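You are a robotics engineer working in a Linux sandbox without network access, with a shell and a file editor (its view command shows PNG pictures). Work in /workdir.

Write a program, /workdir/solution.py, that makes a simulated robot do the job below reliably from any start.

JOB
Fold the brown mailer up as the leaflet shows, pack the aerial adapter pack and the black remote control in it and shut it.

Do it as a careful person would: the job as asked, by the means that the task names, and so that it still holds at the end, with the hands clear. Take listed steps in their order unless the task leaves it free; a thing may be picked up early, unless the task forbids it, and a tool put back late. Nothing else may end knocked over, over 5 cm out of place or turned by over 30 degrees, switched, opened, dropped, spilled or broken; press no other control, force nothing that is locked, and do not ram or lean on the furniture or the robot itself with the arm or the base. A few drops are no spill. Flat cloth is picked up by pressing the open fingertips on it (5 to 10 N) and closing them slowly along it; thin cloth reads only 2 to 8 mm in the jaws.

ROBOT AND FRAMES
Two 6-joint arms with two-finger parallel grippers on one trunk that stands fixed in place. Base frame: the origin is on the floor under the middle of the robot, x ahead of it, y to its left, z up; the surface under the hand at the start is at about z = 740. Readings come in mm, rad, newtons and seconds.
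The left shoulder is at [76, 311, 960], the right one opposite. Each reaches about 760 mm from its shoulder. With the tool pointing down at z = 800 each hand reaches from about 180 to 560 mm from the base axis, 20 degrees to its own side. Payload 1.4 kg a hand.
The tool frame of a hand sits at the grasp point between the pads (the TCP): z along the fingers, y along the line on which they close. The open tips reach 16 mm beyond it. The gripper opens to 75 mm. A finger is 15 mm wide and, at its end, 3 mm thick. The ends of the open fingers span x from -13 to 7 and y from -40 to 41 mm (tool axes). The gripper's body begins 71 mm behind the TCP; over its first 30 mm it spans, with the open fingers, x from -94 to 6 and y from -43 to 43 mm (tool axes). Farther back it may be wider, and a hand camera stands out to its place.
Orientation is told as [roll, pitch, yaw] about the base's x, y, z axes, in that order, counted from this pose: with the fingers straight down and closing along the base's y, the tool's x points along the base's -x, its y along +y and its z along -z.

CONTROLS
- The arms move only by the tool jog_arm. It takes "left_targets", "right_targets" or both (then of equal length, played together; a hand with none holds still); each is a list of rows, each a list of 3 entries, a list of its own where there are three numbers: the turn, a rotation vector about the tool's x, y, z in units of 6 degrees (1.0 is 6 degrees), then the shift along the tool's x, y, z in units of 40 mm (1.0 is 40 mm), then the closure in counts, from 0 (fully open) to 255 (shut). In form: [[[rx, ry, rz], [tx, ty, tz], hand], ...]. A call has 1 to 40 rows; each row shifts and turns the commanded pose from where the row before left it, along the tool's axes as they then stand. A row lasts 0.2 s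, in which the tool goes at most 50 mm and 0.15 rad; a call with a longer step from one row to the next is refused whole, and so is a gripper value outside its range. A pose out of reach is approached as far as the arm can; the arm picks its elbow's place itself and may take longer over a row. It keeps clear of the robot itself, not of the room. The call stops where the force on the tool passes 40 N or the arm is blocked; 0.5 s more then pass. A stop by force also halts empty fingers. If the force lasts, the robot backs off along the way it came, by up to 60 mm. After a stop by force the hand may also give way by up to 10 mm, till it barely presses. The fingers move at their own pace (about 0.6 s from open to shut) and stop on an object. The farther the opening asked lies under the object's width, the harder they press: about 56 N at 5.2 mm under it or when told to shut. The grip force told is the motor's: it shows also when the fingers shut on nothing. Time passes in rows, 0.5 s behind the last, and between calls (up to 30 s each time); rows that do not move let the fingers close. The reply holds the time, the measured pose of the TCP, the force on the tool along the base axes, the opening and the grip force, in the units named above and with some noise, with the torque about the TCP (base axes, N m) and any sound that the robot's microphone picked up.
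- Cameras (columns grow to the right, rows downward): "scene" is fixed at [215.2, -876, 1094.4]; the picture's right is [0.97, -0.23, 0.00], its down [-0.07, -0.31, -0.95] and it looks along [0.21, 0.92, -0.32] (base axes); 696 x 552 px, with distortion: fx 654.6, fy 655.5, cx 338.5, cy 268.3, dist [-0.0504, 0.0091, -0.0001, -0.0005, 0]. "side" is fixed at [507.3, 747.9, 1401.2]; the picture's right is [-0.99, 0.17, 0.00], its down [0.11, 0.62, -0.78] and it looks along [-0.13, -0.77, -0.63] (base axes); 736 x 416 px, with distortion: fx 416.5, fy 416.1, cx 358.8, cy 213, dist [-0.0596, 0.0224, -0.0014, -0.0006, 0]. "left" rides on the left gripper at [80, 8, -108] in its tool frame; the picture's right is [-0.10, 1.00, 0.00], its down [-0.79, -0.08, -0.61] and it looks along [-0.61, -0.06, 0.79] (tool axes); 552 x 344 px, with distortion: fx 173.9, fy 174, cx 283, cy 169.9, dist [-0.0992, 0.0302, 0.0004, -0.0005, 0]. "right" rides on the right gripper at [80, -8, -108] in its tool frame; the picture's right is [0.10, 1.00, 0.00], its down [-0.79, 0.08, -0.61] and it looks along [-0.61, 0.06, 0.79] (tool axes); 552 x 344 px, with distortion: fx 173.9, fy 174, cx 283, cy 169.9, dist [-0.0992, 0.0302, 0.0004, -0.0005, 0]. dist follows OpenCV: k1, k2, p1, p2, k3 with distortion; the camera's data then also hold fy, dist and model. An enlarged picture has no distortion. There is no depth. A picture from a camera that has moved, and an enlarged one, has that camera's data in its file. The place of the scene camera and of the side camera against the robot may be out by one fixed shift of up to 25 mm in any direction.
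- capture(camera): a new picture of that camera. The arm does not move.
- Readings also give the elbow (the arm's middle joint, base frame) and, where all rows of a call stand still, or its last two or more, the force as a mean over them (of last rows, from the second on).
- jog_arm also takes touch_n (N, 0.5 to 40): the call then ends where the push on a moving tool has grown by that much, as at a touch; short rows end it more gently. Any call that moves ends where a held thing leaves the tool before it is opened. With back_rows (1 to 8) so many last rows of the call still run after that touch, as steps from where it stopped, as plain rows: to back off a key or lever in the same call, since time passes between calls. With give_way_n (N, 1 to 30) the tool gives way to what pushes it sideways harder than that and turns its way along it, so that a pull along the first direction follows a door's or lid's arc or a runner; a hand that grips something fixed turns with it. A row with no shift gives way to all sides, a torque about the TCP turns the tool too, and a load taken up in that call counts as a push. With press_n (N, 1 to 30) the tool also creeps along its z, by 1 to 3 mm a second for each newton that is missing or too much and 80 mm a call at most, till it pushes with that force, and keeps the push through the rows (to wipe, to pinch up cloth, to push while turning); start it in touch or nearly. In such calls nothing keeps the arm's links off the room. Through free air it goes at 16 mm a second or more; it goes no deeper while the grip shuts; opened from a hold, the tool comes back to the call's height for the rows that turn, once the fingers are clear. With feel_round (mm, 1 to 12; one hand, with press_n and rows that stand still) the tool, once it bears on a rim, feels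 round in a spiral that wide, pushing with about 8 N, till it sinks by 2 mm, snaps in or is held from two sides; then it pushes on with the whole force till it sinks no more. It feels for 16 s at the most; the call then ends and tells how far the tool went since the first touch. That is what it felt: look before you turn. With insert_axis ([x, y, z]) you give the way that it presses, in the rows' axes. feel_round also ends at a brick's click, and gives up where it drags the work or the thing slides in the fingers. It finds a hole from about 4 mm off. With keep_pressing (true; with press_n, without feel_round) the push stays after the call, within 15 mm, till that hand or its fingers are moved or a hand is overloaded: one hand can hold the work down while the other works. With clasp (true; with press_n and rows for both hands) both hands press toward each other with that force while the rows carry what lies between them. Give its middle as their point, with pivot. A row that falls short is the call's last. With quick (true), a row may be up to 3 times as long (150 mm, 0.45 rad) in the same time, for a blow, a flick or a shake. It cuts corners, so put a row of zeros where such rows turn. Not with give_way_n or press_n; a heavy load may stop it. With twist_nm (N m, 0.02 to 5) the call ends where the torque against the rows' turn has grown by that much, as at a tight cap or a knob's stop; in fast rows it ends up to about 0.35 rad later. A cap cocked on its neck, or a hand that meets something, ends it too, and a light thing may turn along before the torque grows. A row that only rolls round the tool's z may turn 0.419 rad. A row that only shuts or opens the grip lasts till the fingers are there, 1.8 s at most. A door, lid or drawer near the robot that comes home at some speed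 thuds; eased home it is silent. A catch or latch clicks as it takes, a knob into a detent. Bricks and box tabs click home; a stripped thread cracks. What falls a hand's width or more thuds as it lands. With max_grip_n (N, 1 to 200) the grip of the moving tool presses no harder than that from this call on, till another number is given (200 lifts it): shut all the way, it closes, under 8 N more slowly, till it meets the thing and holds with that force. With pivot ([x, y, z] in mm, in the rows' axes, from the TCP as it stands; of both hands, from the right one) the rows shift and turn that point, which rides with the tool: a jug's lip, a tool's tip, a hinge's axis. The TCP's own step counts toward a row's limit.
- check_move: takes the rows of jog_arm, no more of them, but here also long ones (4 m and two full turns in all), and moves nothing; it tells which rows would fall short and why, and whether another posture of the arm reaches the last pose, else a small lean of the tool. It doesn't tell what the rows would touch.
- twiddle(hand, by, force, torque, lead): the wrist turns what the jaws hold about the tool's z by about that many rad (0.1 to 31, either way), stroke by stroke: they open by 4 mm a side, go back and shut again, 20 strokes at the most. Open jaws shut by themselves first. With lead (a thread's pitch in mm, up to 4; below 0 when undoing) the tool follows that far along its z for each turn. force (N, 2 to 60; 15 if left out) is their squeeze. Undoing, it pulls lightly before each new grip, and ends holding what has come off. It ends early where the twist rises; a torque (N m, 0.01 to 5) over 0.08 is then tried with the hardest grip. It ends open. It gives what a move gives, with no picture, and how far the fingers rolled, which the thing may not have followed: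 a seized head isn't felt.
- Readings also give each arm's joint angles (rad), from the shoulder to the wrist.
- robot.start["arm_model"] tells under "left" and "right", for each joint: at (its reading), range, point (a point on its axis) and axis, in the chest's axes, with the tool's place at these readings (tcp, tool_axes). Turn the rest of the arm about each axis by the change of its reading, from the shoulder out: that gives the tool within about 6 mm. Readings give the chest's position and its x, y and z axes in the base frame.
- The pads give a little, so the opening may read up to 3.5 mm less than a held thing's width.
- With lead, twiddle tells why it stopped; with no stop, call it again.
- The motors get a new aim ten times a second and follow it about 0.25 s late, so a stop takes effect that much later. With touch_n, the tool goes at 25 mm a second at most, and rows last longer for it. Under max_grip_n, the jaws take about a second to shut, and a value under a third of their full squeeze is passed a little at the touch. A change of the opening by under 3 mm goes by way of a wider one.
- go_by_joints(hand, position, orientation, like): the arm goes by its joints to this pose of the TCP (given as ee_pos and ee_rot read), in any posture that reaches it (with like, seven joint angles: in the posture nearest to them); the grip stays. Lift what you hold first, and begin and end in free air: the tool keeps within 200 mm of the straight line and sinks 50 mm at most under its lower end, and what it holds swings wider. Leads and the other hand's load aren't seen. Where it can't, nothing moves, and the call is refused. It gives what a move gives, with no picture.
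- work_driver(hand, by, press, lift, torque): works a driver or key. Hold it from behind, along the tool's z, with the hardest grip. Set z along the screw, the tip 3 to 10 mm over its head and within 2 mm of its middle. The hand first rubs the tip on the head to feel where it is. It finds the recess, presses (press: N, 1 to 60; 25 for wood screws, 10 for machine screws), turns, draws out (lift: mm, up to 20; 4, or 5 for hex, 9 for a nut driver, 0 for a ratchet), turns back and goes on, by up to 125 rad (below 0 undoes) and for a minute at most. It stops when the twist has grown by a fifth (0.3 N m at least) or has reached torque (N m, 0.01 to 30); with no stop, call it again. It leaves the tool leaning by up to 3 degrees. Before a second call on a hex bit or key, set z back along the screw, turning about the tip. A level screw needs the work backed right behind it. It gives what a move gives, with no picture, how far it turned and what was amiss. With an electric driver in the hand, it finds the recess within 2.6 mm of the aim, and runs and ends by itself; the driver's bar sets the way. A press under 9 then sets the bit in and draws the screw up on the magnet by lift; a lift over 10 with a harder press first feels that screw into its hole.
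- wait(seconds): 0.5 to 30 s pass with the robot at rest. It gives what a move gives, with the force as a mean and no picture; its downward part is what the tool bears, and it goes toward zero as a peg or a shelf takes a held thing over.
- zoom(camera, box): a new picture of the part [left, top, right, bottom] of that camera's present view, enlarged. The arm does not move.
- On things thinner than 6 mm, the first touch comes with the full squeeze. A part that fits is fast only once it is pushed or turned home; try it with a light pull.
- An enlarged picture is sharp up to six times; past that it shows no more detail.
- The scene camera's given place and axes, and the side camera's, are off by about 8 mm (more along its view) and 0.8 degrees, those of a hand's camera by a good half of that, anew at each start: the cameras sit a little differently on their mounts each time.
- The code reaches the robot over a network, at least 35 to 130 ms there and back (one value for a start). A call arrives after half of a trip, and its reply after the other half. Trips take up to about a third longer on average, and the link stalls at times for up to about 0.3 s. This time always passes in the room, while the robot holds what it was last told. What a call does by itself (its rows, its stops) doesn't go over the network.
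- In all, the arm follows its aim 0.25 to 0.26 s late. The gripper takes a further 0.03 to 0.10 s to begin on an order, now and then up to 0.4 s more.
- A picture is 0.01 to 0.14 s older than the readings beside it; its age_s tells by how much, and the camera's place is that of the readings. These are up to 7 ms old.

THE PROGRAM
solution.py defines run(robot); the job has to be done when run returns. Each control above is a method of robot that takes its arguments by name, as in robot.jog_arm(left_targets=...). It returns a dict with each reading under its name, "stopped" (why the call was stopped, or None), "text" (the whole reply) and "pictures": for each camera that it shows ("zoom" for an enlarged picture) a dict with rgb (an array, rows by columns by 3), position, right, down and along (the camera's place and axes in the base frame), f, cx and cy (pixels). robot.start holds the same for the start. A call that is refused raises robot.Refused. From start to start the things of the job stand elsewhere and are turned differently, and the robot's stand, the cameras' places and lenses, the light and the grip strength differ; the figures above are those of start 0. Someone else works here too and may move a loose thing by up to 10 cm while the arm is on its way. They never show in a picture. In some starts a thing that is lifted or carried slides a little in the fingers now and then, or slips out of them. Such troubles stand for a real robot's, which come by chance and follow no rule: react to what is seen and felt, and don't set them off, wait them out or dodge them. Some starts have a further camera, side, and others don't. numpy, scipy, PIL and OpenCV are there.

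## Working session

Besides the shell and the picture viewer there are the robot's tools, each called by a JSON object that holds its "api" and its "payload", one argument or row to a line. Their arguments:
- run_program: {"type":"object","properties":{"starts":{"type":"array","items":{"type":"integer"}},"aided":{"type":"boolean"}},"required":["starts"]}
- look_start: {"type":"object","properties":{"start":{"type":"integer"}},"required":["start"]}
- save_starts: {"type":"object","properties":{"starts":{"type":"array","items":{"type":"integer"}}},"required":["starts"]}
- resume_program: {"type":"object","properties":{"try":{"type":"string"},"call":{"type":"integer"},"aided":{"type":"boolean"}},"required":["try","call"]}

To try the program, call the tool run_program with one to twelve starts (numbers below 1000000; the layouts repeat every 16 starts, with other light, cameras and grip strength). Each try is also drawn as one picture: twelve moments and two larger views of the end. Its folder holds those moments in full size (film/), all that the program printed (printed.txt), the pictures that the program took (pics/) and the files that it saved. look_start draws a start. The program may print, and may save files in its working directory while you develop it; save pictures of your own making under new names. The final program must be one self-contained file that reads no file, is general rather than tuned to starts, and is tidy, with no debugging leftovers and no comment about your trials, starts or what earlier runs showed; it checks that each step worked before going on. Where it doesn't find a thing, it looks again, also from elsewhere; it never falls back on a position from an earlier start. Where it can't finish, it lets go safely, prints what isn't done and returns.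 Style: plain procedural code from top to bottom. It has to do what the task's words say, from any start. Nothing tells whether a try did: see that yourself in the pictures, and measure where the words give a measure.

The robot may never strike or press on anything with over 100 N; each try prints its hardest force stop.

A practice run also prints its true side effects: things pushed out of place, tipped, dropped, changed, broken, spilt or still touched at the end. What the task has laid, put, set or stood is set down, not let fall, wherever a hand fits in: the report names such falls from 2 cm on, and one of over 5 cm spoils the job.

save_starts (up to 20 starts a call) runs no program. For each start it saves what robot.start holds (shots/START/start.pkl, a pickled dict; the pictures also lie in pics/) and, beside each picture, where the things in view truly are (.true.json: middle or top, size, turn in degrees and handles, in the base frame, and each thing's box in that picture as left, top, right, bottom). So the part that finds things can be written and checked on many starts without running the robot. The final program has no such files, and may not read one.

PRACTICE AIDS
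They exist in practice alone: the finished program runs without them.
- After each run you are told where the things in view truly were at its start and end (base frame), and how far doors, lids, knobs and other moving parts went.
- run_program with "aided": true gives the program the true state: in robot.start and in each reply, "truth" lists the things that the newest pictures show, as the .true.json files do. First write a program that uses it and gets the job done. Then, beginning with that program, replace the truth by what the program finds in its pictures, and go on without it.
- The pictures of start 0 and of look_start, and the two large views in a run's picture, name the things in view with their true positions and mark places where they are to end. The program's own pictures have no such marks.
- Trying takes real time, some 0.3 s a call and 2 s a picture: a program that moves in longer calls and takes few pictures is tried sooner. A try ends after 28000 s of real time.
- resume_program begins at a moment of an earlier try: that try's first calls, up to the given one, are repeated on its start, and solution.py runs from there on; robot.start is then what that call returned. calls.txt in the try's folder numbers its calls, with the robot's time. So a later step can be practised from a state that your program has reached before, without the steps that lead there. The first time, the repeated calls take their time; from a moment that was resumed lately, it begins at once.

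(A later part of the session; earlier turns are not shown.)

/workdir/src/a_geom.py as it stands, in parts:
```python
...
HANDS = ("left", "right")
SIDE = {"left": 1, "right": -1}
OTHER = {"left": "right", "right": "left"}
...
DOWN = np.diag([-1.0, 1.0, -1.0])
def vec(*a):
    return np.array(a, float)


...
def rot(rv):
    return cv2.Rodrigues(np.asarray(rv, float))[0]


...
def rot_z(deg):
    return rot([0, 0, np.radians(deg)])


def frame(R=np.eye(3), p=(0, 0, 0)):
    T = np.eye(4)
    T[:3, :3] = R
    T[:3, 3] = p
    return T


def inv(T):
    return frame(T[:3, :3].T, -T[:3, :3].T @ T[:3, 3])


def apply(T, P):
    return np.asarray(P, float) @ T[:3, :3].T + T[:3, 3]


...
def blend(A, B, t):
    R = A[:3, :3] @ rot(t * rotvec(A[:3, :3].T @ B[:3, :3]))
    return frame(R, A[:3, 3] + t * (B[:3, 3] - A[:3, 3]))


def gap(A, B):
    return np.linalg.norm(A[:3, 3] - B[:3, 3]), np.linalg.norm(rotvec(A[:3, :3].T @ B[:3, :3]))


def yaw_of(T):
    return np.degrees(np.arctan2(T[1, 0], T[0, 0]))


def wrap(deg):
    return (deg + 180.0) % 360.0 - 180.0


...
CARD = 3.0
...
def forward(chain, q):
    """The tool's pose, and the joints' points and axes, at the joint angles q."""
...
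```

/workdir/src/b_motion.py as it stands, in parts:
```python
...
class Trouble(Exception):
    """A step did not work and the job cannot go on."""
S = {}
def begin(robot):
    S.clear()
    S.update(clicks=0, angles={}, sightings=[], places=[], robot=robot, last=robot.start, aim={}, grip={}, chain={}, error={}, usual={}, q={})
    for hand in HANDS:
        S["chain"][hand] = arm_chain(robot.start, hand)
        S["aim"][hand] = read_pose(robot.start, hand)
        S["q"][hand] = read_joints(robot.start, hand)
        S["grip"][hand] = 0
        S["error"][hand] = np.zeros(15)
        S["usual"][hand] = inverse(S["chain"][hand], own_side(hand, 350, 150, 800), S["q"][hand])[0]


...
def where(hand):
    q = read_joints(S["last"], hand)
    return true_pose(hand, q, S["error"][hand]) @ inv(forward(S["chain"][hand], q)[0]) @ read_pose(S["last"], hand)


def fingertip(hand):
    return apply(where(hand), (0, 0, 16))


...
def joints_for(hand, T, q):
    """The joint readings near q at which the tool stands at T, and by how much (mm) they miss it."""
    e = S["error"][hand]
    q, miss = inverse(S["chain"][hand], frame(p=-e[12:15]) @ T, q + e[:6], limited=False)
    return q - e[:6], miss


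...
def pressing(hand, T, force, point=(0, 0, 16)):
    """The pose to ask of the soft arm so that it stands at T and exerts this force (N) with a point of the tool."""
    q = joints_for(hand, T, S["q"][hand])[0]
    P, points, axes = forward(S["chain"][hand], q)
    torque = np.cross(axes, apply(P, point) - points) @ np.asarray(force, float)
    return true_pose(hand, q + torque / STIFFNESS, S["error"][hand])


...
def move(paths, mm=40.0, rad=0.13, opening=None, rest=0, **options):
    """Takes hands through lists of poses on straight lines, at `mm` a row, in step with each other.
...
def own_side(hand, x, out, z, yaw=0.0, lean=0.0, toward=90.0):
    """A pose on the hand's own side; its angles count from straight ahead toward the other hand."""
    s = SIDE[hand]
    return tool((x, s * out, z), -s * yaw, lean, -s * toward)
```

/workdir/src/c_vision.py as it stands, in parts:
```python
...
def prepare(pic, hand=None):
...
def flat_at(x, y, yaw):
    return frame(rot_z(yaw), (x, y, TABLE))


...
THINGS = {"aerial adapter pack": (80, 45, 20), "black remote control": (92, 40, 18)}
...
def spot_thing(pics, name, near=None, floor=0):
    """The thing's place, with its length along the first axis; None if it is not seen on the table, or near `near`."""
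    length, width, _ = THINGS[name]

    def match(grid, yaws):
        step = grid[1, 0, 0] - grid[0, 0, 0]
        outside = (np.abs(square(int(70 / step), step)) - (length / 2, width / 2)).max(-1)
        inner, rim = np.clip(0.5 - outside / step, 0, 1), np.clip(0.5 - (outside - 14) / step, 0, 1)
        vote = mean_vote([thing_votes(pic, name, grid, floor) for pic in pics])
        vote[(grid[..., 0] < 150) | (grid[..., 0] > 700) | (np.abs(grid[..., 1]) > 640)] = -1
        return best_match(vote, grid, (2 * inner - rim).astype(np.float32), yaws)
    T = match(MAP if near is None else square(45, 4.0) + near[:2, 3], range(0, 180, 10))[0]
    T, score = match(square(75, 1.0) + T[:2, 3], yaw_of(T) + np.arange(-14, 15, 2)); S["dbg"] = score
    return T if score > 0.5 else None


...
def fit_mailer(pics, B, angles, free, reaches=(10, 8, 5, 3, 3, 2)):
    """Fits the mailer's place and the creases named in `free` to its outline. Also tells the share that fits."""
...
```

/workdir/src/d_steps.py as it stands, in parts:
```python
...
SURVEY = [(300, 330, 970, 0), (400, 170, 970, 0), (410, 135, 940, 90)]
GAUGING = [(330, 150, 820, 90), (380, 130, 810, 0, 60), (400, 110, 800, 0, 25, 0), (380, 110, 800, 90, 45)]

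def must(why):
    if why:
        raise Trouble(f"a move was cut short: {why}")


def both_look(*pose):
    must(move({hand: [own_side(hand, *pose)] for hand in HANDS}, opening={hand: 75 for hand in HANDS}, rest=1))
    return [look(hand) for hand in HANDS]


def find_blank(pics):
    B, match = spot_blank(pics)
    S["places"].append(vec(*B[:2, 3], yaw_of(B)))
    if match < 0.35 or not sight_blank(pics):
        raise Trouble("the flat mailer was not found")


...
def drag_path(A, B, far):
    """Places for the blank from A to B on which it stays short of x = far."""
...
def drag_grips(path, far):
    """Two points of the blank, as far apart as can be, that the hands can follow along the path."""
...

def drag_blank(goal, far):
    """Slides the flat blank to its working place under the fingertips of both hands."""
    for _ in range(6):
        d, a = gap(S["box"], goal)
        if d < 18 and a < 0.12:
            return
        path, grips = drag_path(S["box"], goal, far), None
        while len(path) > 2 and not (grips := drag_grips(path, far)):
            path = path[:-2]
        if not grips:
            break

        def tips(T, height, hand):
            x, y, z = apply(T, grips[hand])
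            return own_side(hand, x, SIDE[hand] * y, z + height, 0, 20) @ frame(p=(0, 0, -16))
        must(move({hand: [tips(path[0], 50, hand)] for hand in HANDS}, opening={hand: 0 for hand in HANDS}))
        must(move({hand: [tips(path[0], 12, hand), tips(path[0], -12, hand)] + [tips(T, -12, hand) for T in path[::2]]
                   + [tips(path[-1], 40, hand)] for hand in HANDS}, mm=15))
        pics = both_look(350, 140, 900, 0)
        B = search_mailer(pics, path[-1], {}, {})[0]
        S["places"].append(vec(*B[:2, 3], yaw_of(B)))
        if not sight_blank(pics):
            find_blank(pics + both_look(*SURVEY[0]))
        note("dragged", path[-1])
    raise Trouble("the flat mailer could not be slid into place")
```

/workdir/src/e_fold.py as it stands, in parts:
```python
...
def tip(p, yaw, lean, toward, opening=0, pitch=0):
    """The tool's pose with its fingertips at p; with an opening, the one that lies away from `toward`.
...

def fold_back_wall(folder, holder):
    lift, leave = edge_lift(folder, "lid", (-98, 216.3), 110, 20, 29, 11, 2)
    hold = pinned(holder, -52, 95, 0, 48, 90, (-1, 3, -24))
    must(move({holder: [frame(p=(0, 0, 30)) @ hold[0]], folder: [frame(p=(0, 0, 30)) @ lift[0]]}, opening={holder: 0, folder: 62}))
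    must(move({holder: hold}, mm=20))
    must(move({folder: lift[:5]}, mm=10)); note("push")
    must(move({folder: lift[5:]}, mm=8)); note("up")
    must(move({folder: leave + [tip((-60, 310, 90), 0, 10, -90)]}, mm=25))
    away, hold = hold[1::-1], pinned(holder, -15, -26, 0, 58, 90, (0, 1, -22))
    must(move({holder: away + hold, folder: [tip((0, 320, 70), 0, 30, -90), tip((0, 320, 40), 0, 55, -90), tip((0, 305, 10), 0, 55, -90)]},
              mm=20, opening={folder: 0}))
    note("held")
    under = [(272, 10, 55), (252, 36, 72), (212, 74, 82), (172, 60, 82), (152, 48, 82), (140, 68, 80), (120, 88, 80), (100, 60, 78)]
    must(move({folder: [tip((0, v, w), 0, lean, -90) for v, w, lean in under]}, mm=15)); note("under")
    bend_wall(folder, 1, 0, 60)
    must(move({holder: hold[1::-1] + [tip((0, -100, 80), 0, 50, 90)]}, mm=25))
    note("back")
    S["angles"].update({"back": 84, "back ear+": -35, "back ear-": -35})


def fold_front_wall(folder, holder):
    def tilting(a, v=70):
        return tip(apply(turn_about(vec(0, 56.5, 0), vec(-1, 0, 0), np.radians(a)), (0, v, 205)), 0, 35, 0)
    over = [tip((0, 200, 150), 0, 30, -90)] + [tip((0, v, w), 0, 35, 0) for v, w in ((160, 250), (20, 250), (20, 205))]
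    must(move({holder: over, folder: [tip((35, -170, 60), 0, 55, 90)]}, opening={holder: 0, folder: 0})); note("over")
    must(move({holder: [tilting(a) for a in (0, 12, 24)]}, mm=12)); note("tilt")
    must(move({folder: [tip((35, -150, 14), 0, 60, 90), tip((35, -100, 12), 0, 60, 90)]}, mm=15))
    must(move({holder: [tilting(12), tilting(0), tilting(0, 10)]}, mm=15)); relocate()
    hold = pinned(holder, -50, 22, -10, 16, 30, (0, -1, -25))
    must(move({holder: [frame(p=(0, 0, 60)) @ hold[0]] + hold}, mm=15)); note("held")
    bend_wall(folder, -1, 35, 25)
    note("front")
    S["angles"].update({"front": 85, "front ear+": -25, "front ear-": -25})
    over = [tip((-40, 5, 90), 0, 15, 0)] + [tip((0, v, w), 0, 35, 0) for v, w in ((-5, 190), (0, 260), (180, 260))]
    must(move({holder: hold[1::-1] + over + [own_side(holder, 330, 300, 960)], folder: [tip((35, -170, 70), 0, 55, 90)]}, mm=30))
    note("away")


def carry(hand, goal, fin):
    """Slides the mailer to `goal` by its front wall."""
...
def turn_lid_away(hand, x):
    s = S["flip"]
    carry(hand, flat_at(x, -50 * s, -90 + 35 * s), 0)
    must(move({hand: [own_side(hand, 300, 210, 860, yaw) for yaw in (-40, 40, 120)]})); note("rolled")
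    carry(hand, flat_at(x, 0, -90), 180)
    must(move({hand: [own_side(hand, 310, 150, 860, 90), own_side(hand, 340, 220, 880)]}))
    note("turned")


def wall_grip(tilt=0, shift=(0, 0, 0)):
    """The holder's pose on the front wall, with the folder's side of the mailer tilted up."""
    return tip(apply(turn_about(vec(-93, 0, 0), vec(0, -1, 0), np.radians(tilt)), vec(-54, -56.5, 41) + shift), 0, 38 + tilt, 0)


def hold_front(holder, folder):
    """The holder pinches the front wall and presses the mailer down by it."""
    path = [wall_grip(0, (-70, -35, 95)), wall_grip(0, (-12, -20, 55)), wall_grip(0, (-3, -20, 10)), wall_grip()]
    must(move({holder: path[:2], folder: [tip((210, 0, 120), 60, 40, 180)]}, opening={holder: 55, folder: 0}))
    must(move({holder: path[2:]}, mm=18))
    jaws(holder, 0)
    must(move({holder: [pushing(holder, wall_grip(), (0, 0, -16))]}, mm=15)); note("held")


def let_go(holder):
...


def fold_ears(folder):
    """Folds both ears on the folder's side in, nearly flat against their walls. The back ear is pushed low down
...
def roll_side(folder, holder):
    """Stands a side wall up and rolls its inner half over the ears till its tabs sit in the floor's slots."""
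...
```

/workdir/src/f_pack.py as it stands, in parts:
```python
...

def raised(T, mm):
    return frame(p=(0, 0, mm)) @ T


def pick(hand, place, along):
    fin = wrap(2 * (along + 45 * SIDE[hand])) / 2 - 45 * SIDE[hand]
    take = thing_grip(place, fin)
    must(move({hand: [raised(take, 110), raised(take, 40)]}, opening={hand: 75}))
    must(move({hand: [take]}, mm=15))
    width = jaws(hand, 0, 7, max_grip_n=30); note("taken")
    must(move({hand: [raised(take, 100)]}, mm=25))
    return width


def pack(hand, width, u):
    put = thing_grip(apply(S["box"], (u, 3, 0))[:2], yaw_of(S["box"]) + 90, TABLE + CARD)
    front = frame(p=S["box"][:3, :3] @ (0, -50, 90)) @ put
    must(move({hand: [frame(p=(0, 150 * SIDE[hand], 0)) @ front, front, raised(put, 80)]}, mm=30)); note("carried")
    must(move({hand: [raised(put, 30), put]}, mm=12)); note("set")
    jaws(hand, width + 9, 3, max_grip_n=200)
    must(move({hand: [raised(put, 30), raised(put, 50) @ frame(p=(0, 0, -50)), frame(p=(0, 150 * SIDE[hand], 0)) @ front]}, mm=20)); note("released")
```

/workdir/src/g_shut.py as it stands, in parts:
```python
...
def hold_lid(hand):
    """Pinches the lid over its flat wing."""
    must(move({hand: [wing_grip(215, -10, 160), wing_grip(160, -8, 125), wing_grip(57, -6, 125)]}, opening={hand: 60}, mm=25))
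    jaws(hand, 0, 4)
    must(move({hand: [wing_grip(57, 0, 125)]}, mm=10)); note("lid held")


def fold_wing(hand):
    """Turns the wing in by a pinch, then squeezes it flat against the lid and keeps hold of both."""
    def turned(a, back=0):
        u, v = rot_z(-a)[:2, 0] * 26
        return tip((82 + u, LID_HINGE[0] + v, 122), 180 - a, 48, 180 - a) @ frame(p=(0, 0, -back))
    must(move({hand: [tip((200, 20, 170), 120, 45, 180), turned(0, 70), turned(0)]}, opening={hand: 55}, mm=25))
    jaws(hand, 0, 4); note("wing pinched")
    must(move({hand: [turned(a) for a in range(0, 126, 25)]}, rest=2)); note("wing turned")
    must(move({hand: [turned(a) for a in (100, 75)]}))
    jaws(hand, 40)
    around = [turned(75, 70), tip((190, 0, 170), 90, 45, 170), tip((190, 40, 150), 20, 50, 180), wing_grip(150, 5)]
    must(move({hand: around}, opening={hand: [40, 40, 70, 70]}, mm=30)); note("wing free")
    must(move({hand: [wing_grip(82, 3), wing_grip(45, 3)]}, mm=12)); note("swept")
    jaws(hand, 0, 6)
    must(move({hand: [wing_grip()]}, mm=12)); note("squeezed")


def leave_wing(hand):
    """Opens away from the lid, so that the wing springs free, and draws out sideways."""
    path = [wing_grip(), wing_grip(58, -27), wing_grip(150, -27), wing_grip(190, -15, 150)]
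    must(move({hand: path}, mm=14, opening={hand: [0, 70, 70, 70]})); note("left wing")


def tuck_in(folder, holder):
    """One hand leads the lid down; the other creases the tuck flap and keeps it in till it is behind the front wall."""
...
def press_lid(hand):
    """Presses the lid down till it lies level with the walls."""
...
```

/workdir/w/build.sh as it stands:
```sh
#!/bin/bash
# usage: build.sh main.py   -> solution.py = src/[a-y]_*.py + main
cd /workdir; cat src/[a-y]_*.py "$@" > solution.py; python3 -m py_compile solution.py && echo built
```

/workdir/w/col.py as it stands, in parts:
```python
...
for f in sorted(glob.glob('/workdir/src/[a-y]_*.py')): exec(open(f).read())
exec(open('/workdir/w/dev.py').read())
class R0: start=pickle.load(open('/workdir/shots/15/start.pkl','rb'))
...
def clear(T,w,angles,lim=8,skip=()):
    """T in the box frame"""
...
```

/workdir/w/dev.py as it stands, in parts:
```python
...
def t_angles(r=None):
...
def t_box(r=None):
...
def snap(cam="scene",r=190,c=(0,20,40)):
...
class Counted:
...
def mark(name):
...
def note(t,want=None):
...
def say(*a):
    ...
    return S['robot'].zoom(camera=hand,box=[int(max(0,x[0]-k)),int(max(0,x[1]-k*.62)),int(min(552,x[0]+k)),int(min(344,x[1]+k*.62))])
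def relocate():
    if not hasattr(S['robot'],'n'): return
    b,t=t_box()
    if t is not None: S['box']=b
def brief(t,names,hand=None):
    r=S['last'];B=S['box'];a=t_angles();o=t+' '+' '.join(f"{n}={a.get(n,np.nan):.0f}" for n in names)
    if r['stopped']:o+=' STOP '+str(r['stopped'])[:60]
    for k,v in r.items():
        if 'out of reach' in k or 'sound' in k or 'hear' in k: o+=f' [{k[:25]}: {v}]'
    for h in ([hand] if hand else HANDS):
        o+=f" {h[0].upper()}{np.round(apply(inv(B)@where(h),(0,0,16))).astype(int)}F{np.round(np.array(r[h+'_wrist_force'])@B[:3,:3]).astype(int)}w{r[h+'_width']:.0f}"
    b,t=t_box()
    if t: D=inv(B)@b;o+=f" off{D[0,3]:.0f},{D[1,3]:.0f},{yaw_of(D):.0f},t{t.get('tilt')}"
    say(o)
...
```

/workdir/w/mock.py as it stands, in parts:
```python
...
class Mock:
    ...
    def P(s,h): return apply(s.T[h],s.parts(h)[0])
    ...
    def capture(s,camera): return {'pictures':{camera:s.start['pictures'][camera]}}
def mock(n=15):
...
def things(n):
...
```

```bash
cd /workdir && python3 - <<'E'
p='src/c_vision.py';s=open(p).read()
s=s.replace("return T if score > 0.5 else None","return T if score > (0.35 if near is None else 0.5) else None")
open(p,'w').write(s)

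p='src/b_motion.py';s=open(p).read()
s=s.replace("S.update(clicks=0, angles={}, sightings=[], places=[], robot=robot, last=robot.start, aim={}, grip={}, chain={}, error={}, usual={}, q={})",
"S.update(robot=robot, last=robot.start, aim={}, grip={}, chain={}, error={}, usual={}, q={},\n             loaded=False, clicks=0, angles={}, sightings=[], places=[], things={})")
s=s.replace('''slack = re.search(r"row (\\d+).*held thing left", why or "")''','''slack = not S["loaded"] and re.search(r"row (\\d+).*held thing left", why or "")''')
s+='''

def raised(T, mm):
    return frame(p=(0, 0, mm)) @ T


def must(why):
    if why:
        raise Trouble(f"a move was cut short: {why}")


def reaches(hand, T):
    """Whether the hand gets to T with room to spare, in its joints and from the robot's body."""
    chain, q = S["chain"][hand], S["usual"][hand]
    usual = forward(chain, q)[0]
    for t in (0.3, 0.6, 1.0):
        q, miss = joints_for(hand, blend(usual, T, t), q)
    room = np.abs(q - chain["range"].mean(1)) < np.ptp(chain["range"], axis=1) / 2 - 0.15
    return miss < 1 and room.all() and min(apply(T, (88, 0, -120))[0], forward(chain, q)[1][4, 0]) > 195
'''
open(p,'w').write(s)

p='src/d_steps.py';s=open(p).read()
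s=s.replace('''def must(why):
    if why:
        raise Trouble(f"a move was cut short: {why}")


''','')
s=s.replace('''def both_look(*pose):
    must(move({hand: [own_side(hand, *pose)] for hand in HANDS}, opening={hand: 75 for hand in HANDS}, rest=1))''','''def both_look(*pose, opening=75):
    must(move({hand: [own_side(hand, *pose)] for hand in HANDS}, opening={hand: opening for hand in HANDS}, rest=1))''')
a=s.index('def drag_blank')
s=s[:a]+'''def drag_pass(path, grips):
    def tips(T, hand):
        x, y, z = apply(T, grips[hand])
        return own_side(hand, x, SIDE[hand] * y, z + CARD, 0, 20) @ frame(p=(0, 0, -16))

    def poses(hand):
        track = np.array([apply(T, grips[hand]) for T in path])
        way = np.gradient(track, axis=0) * len(track)
        pull = 0.55 * way / np.maximum(12, np.linalg.norm(way, axis=1))[:, None] - (0, 0, 1)
        first, last = tips(path[0], hand), tips(path[-1], hand)
        return ([raised(first, 10), first, pressing(hand, first, (0, 0, -13))]
                + [pressing(hand, tips(T, hand), 13 * f) for T, f in zip(path, pull)][::2]
                + [pressing(hand, last, 13 * pull[-1]), last, raised(last, 30)])
    must(move({hand: [raised(tips(path[0], hand), 50)] for hand in HANDS}, opening={hand: 0 for hand in HANDS}))
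    must(move({hand: poses(hand) for hand in HANDS}, mm=14))


def drag_blank(goal, far):
    """Slides the flat blank to its working place under the fingertips of both hands."""
    for _ in range(7):
        pics = both_look(350, 140, 900)
        B = search_mailer(pics, S["box"], {}, {})[0]
        S["places"].append(vec(*B[:2, 3], yaw_of(B)))
        if not sight_blank(pics):
            find_blank(pics + both_look(*SURVEY[0]))
        note("blank", goal)
        d, a = gap(S["box"], goal)
        if d < 16 and a < 0.1:
            return
        path, grips = drag_path(S["box"], goal, far), None
        while len(path) > 2 and not (grips := drag_grips(path, far)):
            path = path[:-2]
        if not grips:
            break
        drag_pass(path, grips)
        S["box"] = path[-1]; note(f"dragged {len(path)}")
    raise Trouble("the flat mailer could not be slid into place")


def relocate(label=""):
    """Looks at the mailer from both sides, and fits its place and its creases anew."""
    pics = both_look(385, 215, 925, opening=0)
    free = [name for name in S["angles"]]
    B, angles = search_mailer(pics, S["box"], S["angles"], {name: (a - 24, a + 24) for name, a in S["angles"].items()})
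    seen(label, pics, *fit_mailer(pics, B, angles, free))
'''
open(p,'w').write(s)

open('src/f_pack.py','w').write('''
# ---------------------------------------------------------------- the things to pack

PARKED = (400, 425)
SLOT = {"aerial adapter pack": 28, "black remote control": -33}
PACKING_PITCH = 33


def thing_grip(T, pitch):
    """The tool's pose across a thing that lies at T, with the fin along T's first axis and raised by `pitch`."""
    R = DOWN @ rot((0, -np.radians(pitch), 0))
    return T @ frame(R, vec(-4, 0, 6) - R @ vec(0, 0, 16))


def hand_for(T):
    return HANDS[int(T[1, 3] < 0)]


def grip_for(T):
    """A pose in which the nearer hand can take a thing at T, and its pitch."""
    for skew in (0, 10, -10, 20, -20):
        for pitch in (PACKING_PITCH, 15, 0, -20, 48):
            for yaw in sorted(wrap(yaw_of(T) + skew + vec(0, 180)), key=abs):
                grip = thing_grip(flat_at(*T[:2, 3], yaw), pitch)
                if reaches(hand_for(T), grip) and reaches(hand_for(T), raised(grip, 60)):
                    return grip, pitch
    raise Trouble("a thing to be packed lies out of reach")


def find_thing(name, pics=()):
    pics = list(pics)
    for pose in (None, (300, 330, 970), (420, 300, 960), (380, 330, 960, -70), (380, 260, 960, 50)):
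        pics += both_look(*pose) if pose else []
        if pics and (T := spot_thing(pics, name)) is not None:
            return T
    raise Trouble(f"the {name} was not found")


def rest_pose(hand):
    return own_side(hand, 350, 300, 890)


def take(name):
    """Grips a thing, after a look from close by. Returns the hand, its pose and its pitch."""
    for _ in range(6):
        T = S["things"][name]
        hand, (grip, pitch) = hand_for(T), grip_for(T)
        must(move({hand: [rest_pose(hand), raised(grip, 60)]}, opening={hand: 75}, rest=1))
        pic = look(hand); seen_thing(name, [pic], T)
        seen = spot_thing([pic], name, T)
        S["things"][name] = find_thing(name) if seen is None else seen
        if seen is None or hand_for(seen) != hand or gap(seen, T)[0] > 25:
            continue
        over, (grip, pitch) = grip, grip_for(seen)
        if gap(over, grip)[1] > 0.5:
            continue
        must(move({hand: [raised(grip, 35), grip]}, mm=15))
        width = jaws(hand, 0, 7, max_grip_n=30); note("taken")
        if abs(width - THINGS[name][1] + 1) < 4:
            S["loaded"] = True
            return hand, grip, pitch
        jaws(hand, 75, 3, max_grip_n=200)
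        must(move({hand: [raised(grip, 80)]}, mm=25))
    raise Trouble(f"the {name} could not be gripped")


def bear(hand, name, path, **options):
    """Moves a hand that holds a thing. Tells whether it still does."""
    why = move({hand: path}, **options)
    if "held thing left" not in (why or ""):
        must(why)
    return not why and S["last"][hand + "_width"] > THINGS[name][1] - 7


def release(hand, name, spare):
    S["loaded"] = False
    jaws(hand, THINGS[name][1] + spare, 3, max_grip_n=200)


def park(name):
    """Sets a thing down beside the working space."""
    for _ in range(4):
        hand, grip, pitch = take(name)
        goal = flat_at(PARKED[0], PARKED[1] * SIDE[hand], 0)
        put = thing_grip(goal, pitch)
        kept = bear(hand, name, [raised(grip, 16), raised(put, 16)], mm=25, rad=0.1) and bear(hand, name, [put], mm=8, rest=1)
        release(hand, name, 25); note("parked")
        S["things"][name] = goal if kept else flat_at(*fingertip(hand)[:2], yaw_of(where(hand)))
        must(move({hand: [raised(where(hand), 50), rest_pose(hand)]}, mm=30))
        if kept:
            return
    raise Trouble(f"the {name} could not be set aside")


def in_the_way(name):
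    length, width, _ = THINGS[name]
    corners = apply(S["things"][name], [(s * length / 2, t * width / 2, 0) for s in (1, -1) for t in (1, -1)])
    return np.abs(corners[:, 1]).min() < 385 or grip_for(S["things"][name])[1] != PACKING_PITCH


def pack(name):
    hand, grip, pitch = take(name)
    put = thing_grip(S["box"] @ frame(rot_z(90), (SLOT[name], 0, CARD)), pitch)
    front = frame(p=S["box"][:3, :3] @ (0, -50, 90)) @ put
    aside = frame(p=(0, 150 * SIDE[hand], 0)) @ front
    bear(hand, name, [raised(grip, 16), frame(p=(0, 80 * SIDE[hand], -70)) @ aside, aside, front, raised(put, 80)], mm=30); note("carried")
    seen_thing(name, [look(hand)], put, "held")
    bear(hand, name, [raised(put, 30), put, frame(p=S["box"][:3, :3] @ (0, 10, 0)) @ put], mm=12); note("set")
    release(hand, name, 8)
    must(move({hand: [raised(put, 30), raised(put, 50) @ frame(p=(0, 0, -50))]}, mm=20)); note("released")
    seen_thing(name, [look(hand)], put, "packed")
    must(move({hand: [aside]}))
''')

p='src/e_fold.py';s=open(p).read()
s=s.replace('''tilting(0), tilting(0, 10)]}, mm=15)); relocate()''','''tilting(0), tilting(0, 10)]}, mm=15)); glance("tilted")''')
s=s.replace('''def fold_back_wall(folder, holder):
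''','''def fold_back_wall(folder, holder):
    S["flip"] = SIDE[folder]
''')
s=s.replace('''{"back": 84, "back ear+": -35, "back ear-": -35}''','''{"back": 84, "lid": 8, "back ear+": -35, "back ear-": -35}''')
s=s.replace('''    s = S["flip"]
    carry(''','''    s = S["flip"]
    must(move({OTHER[hand]: [own_side(OTHER[hand], 330, 300, 960)]}))
    carry(''')
s=s.replace('''    path = [wall_grip(0, (-70''','''    S["flip"] = SIDE[holder]
    path = [wall_grip(0, (-70''')
open(p,'w').write(s)
p='src/g_shut.py';s=open(p).read()
for f in ('"""Pinches the lid over its flat wing."""\n','"""Opens away from the lid, so that the wing springs free, and draws out sideways."""\n'):
    s=s.replace(f,f+'    S["flip"] = -SIDE[hand]\n')
s=s.replace('''    must(move({hand: [tip((200, 20, 170), 120''','''    S["flip"] = -SIDE[hand]
    must(move({hand: [tip((200, 20, 170), 120''')
open(p,'w').write(s)
E
cat >> w/dev.py <<'E'
TRUTH={}
def light_pic(p): return {k:v for k,v in p.items() if k not in('warmth','brown','light','votes','dbg')}
def look(hand):
    r=S["robot"].capture(camera=hand)
    for t in r.get('truth',[]): TRUTH[t['name']]=t
    return prepare(r["pictures"][hand], hand)
def dump(kind,label,pics,**k):
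    S['nd']=S.get('nd',0)+1
    pickle.dump(dict(label=label,pics=[light_pic(p) for p in pics],truth=list(TRUTH.values()),box=S['box'],angles=dict(S['angles']),flip=S.get('flip'),S={a:S[a] for a in('chain','error','usual')},**k),open(f'd_{kind}_{S["nd"]:02d}_{label.replace(" ","_")}.pkl','wb'))
    TRUTH.clear()
USE_TRUTH=True
def seen(label,pics,B,angles,share):
    r={'truth':list(TRUTH.values())};W=t_box(r)[0];a=t_angles(r);dump('box',label,pics,delta=S.get('delta'))
    if W is None: S['box']=B;say('SEEN',label,round(share,2));return
    W=frame(p=S.get('delta',(0,0,0)))@W;D=inv(W)@B;P=inv(S['box'])@W
    say(f"SEEN {label} drift{P[0,3]:.0f},{P[1,3]:.0f},{yaw_of(P):.0f} at {W[0,3]:.0f},{W[1,3]:.0f},{yaw_of(W):.0f} err{D[0,3]:.1f},{D[1,3]:.1f},{yaw_of(D):.1f} sh{share:.2f} "+' '.join(f"{k.replace(' ear','E')}={a.get(k,np.nan):.0f}({v-a.get(k,np.nan):+.0f})" for k,v in angles.items() if not abs(v-a.get(k,np.nan))<6))
    S['box']=W if USE_TRUTH else B
def glance(label):
    pics=[look(h) for h in HANDS]
    seen(label,pics,*fit_mailer(pics,S['box'],S['angles'],list(S['angles'])))
def seen_thing(name,pics,near,label='hover'):
    t=TRUTH.get(name);dump('thing',label,pics,name=name,near=near)
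    if t is None: say('THING',label,name[:6],'no truth');return
    W=flat_at(*t['centre'][:2],t['yaw']+90*(t['size'][1]>t['size'][0]))
    if label!='hover':
        D=inv(frame(p=S.get('delta',(0,0,0))))@S['box'];D=inv(D)@W;say(f"THING {label} {name[:6]} at {D[0,3]:.0f},{D[1,3]:.0f},{wrap(2*yaw_of(D)-180)/2:.0f} z{t['centre'][2]-740:.0f} tilt{t['tilt']}");return
    T=spot_thing(pics,name,near);say('THING',name[:6],W[:2,3],round(S['dbg'],2),None if T is None else ((inv(W)@T)[:2,3].round(1),round(wrap(2*yaw_of(inv(W)@T))/2)))
def stage(name):
    b,t=t_box()
    if name=='placed' and t: S['delta']=S['box'][:3,3]-b[:3,3]
    mark(name)
E
python3 - <<'E'
s=open('/workdir/w/dev.py').read()
a=s.index('def relocate():');b=s.index('def brief')
open('/workdir/w/dev.py','w').write(s[:a]+s[b:])
E
cat > src/h_job.py <<'E'

# ---------------------------------------------------------------- the job


def lay_out():
    pics = survey(); note("surveyed")
    foot = leaflet_foot(pics)
    S["things"] = {name: find_thing(name, pics) for name in THINGS}
    for name in THINGS:
        if in_the_way(name):
            park(name)
    s = 1 if S["box"][1, 1] > 0 else -1
    S["foot"] = foot
    drag_blank(flat_at(min(400, foot - 250), -83 * s, 90 * s - 90), foot - 20); stage("placed")


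def fold_walls():
    first, second = HANDS if S["box"][1, 1] > 0 else HANDS[::-1]
    fold_back_wall(first, second)
    relocate("back"); stage("back")
    fold_front_wall(second, first)
    relocate("front"); stage("front")
    turn_lid_away(second, 385)
    relocate("turned"); stage("turned")


def fold_sides():
    left, right = HANDS
    hold_front(left, right)
    fold_ears(right)
    let_go(left)
    relocate("ears"); stage("ears")
    hold_front(right, left)
    fold_ears(left)
    roll_side(left, right)
    let_go(right)
    relocate("side"); stage("side")
    hold_front(left, right)
    roll_side(right, left)
    let_go(left)
    relocate("sides"); stage("sides")


def pack_things():
    for name in THINGS:
        pack(name)
        relocate("packed")
    stage("packed")


def shut():
    left, right = HANDS
    hold_lid(left)
    fold_wing(right)
    leave_wing(left)
    fold_wing(left)
    leave_wing(right); stage("wings")
    tuck_in(right, left)
    press_lid(right)
    S["angles"].update({"lid": 90, "tuck": 90, "wing+": 90, "wing-": 90})
    relocate("shut"); snap()
E
cat > w/f1.py <<'E'
def main(robot):
    robot=Counted(robot);begin(robot)
    lay_out();fold_walls();fold_sides();pack_things();shut()
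E
cat > w/t20.py <<'E'
exec(open('/workdir/w/col.py').read());exec(open('/workdir/w/mock.py').read())
FF=False
def truth_of(n,name):
    t=[t for t in things(n) if t['name']==name][0]
    return flat_at(*t['centre'][:2],t['yaw']+90*(t['size'][1]>t['size'][0]))
def seen_thing(*a): pass
def stage(n): pass
def glance(n): pass
def relocate(n): both_look(385,215,925,opening=0);note('look '+n)
def spot_thing(pics,name,near=None): return S['things'].get(name,truth_of(N,name))
def survey():
    for p in SURVEY+GAUGING: both_look(*p)
    S['robot'].near={};S['robot'].worst={}
    return [1]
def leaflet_foot(p): return 650
def search_mailer(p,B,*a): return B,{}
def sight_blank(p): return 1
j0=jaws
def jaws(hand,opening,rows=2,**o):
    m=S['robot']
    if o.get('max_grip_n')==30: m.hold[hand]=44 if hand=='right' else 39
    if o.get('max_grip_n')==200: m.hold[hand]=0
    return j0(hand,opening,rows,**o)
for N in map(int,sys.argv[2:]):
    m=mock(N);print('start',N)
    try:
        lay_out()
        if sys.argv[1]=='all': fold_walls();fold_sides();pack_things();shut()
    except Trouble as e: print('TROUBLE',e)
    print('t',m.t)
E
LIM=10 python3 w/t20.py lay 0 1 2 3 4 5 6 7 8 9 10 11 12 13 14 15 2>&1 | sed 's/[lr].\(tip\|fin\)\/[a-z +-]*=[-0-9]*//g; s/  */ /g' | grep -v "t=[0-9]* *$" | cut -c1-150
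```

```text
start 0
t 62.4000000000003
start 1
t 65.4000000000003
start 2
t 62.20000000000028
start 3
t 48.40000000000015
start 4
t 63.80000000000032
start 5
t 50.20000000000016
start 6
 blank t=51 jl4=11
t 59.60000000000026
start 7
t 62.600000000000286
start 8
t 57.80000000000023
start 9
 taken t=30 jr6=11 minx=136
 parked t=39 jr6=11 minx=140
t 68.60000000000034
start 10
 taken t=43 -maxx=-596
 parked t=50 -maxx=-571
 dragged 23 t=62 cam=18 
t 63.80000000000032
start 11
t 64.0000000000003
start 12
t 49.400000000000155
start 13
t 66.2000000000003
start 14
t 59.20000000000025
start 15
t 66.4000000000003
```

```bash
cd /workdir && python3 w/t20.py all 4 2>&1 | sed 's/[lr].\(tip\|fin\)\/[a-z +-]*=[-0-9]*//g; s/  */ /g' | grep -v "t=[0-9]* *$" | cut -c1-190 | head -60
```

```text
start 4
 up t=73 gap=39 
 under t=84 jr5=6 r.body/tuck=17 
 over t=91 gap=35
 held t=114 r.body/lid=8 r.body/tuck=5 
 over t=121 gap=15
 front t=123 gap=17
 away t=129 jr4=10 r.arm/tuck=11 r.body/lid=9 r.body/tuck=8
 carried t=140 l.cam/lid=5 l.cam/tuck=6 l.cam/wing+=0 
 carried t=154 l.arm/tuck=-1 l.arm/wing+=12 l.body/wing+=-1 
 flat t=177 -maxx=-563 r.arm/wing+=13 r.body/wing+=1 r.cyl/wing+=12 
 ear t=180 r.body/wing+=6 
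 flat t=188 r.arm/wing+=14 
 ear t=190 r.arm/wing+=14 
 flat t=215 -maxx=-567 l.arm/wing-=13 l.body/wing-=1 l.cyl/wing-=12 
 ear t=218 l.body/wing-=8 
 flat t=226 l.arm/wing-=14 l.body/inner-=17 
 ear t=228 l.arm/wing-=14 l.body/inner-=17 
 upright t=235 l.body/wing-=17 
 rolled t=252 jl4=11 
 palm t=258 l.body/front=14 l.body/front ear-=3 
 squeezed t=262 l.body/front=14 l.body/front ear-=3 
 palm t=266 l.body/front=14 l.body/front ear-=3 
 squeezed t=270 l.body/front=14 l.body/front ear-=3 
 palm t=274 l.body/front=14 l.body/front ear-=3 
 seated t=280 l.body/front=14 l.body/front ear-=3 
 upright t=299 r.body/wing+=16 
 rolled t=317 jr4=11 
 palm t=323 r.body/front=14 r.body/front ear+=3 
 squeezed t=326 r.body/front=14 r.body/front ear+=3 
 palm t=331 r.body/front=14 r.body/front ear+=3 
 squeezed t=334 r.body/front=14 r.body/front ear+=3 
 palm t=339 r.body/front=14 r.body/front ear+=3 
 seated t=345 r.body/front=14 r.body/front ear+=3 
 carried t=363 cam=3 minx=158
 look packed t=371 minx=158
 carried t=381 cam=3 minx=158
 look packed t=390 minx=158
 lid held t=397 jl4=9 jl6=10 l.body/wing-=10 
 wing turned t=408 r.body/tuck=15 
 wing free t=417 r.body/tuck=17 
 swept t=420 jr6=8 r.body/wing+=8
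 squeezed t=422 jr6=8 r.body/wing+=8 
 left wing t=426 jl6=9 l.body/wing-=12 
 wing turned t=439 l.body/tuck=15 
 wing free t=447 l.body/tuck=17 
 swept t=450 jl6=8 l.body/wing-=8
 squeezed t=453 jl6=8 l.body/wing-=8 
 left wing t=456 jr6=9 r.body/wing+=11 
 leaned t=461 jl6=10 l.body/wing-=7 
 lid 46 tuck 54 r 38 6.9 t=474 gap=44
 lid 46 tuck 63 r 38 7.3 t=474 gap=44
 lid 46 tuck 72 r 38 7.6 t=475 gap=43
 lid 46 tuck 81 r 38 8.0 t=476 gap=43
 lid 46 tuck 90 r 38 8.0 t=477 gap=43
 lid 46 tuck 99 r 38 8.0 t=478 gap=43
 lid 46 tuck 108 r 38 8.0 t=479 gap=43
 lid 70 tuck 116 r 28 8.5 t=484 jl4=5
 off tuck t=486 jl4=4 
 opened t=489 jl4=4 
```

```bash
cd /workdir && sed -i 's/turn_lid_away(second, 385)/turn_lid_away(second, 392)/' src/h_job.py && sed -i 's/(0, -50, 90)) @ put/(0, -42, 90)) @ put/' src/f_pack.py && w/build.sh w/dev.py w/f1.py
```

```text
built
```

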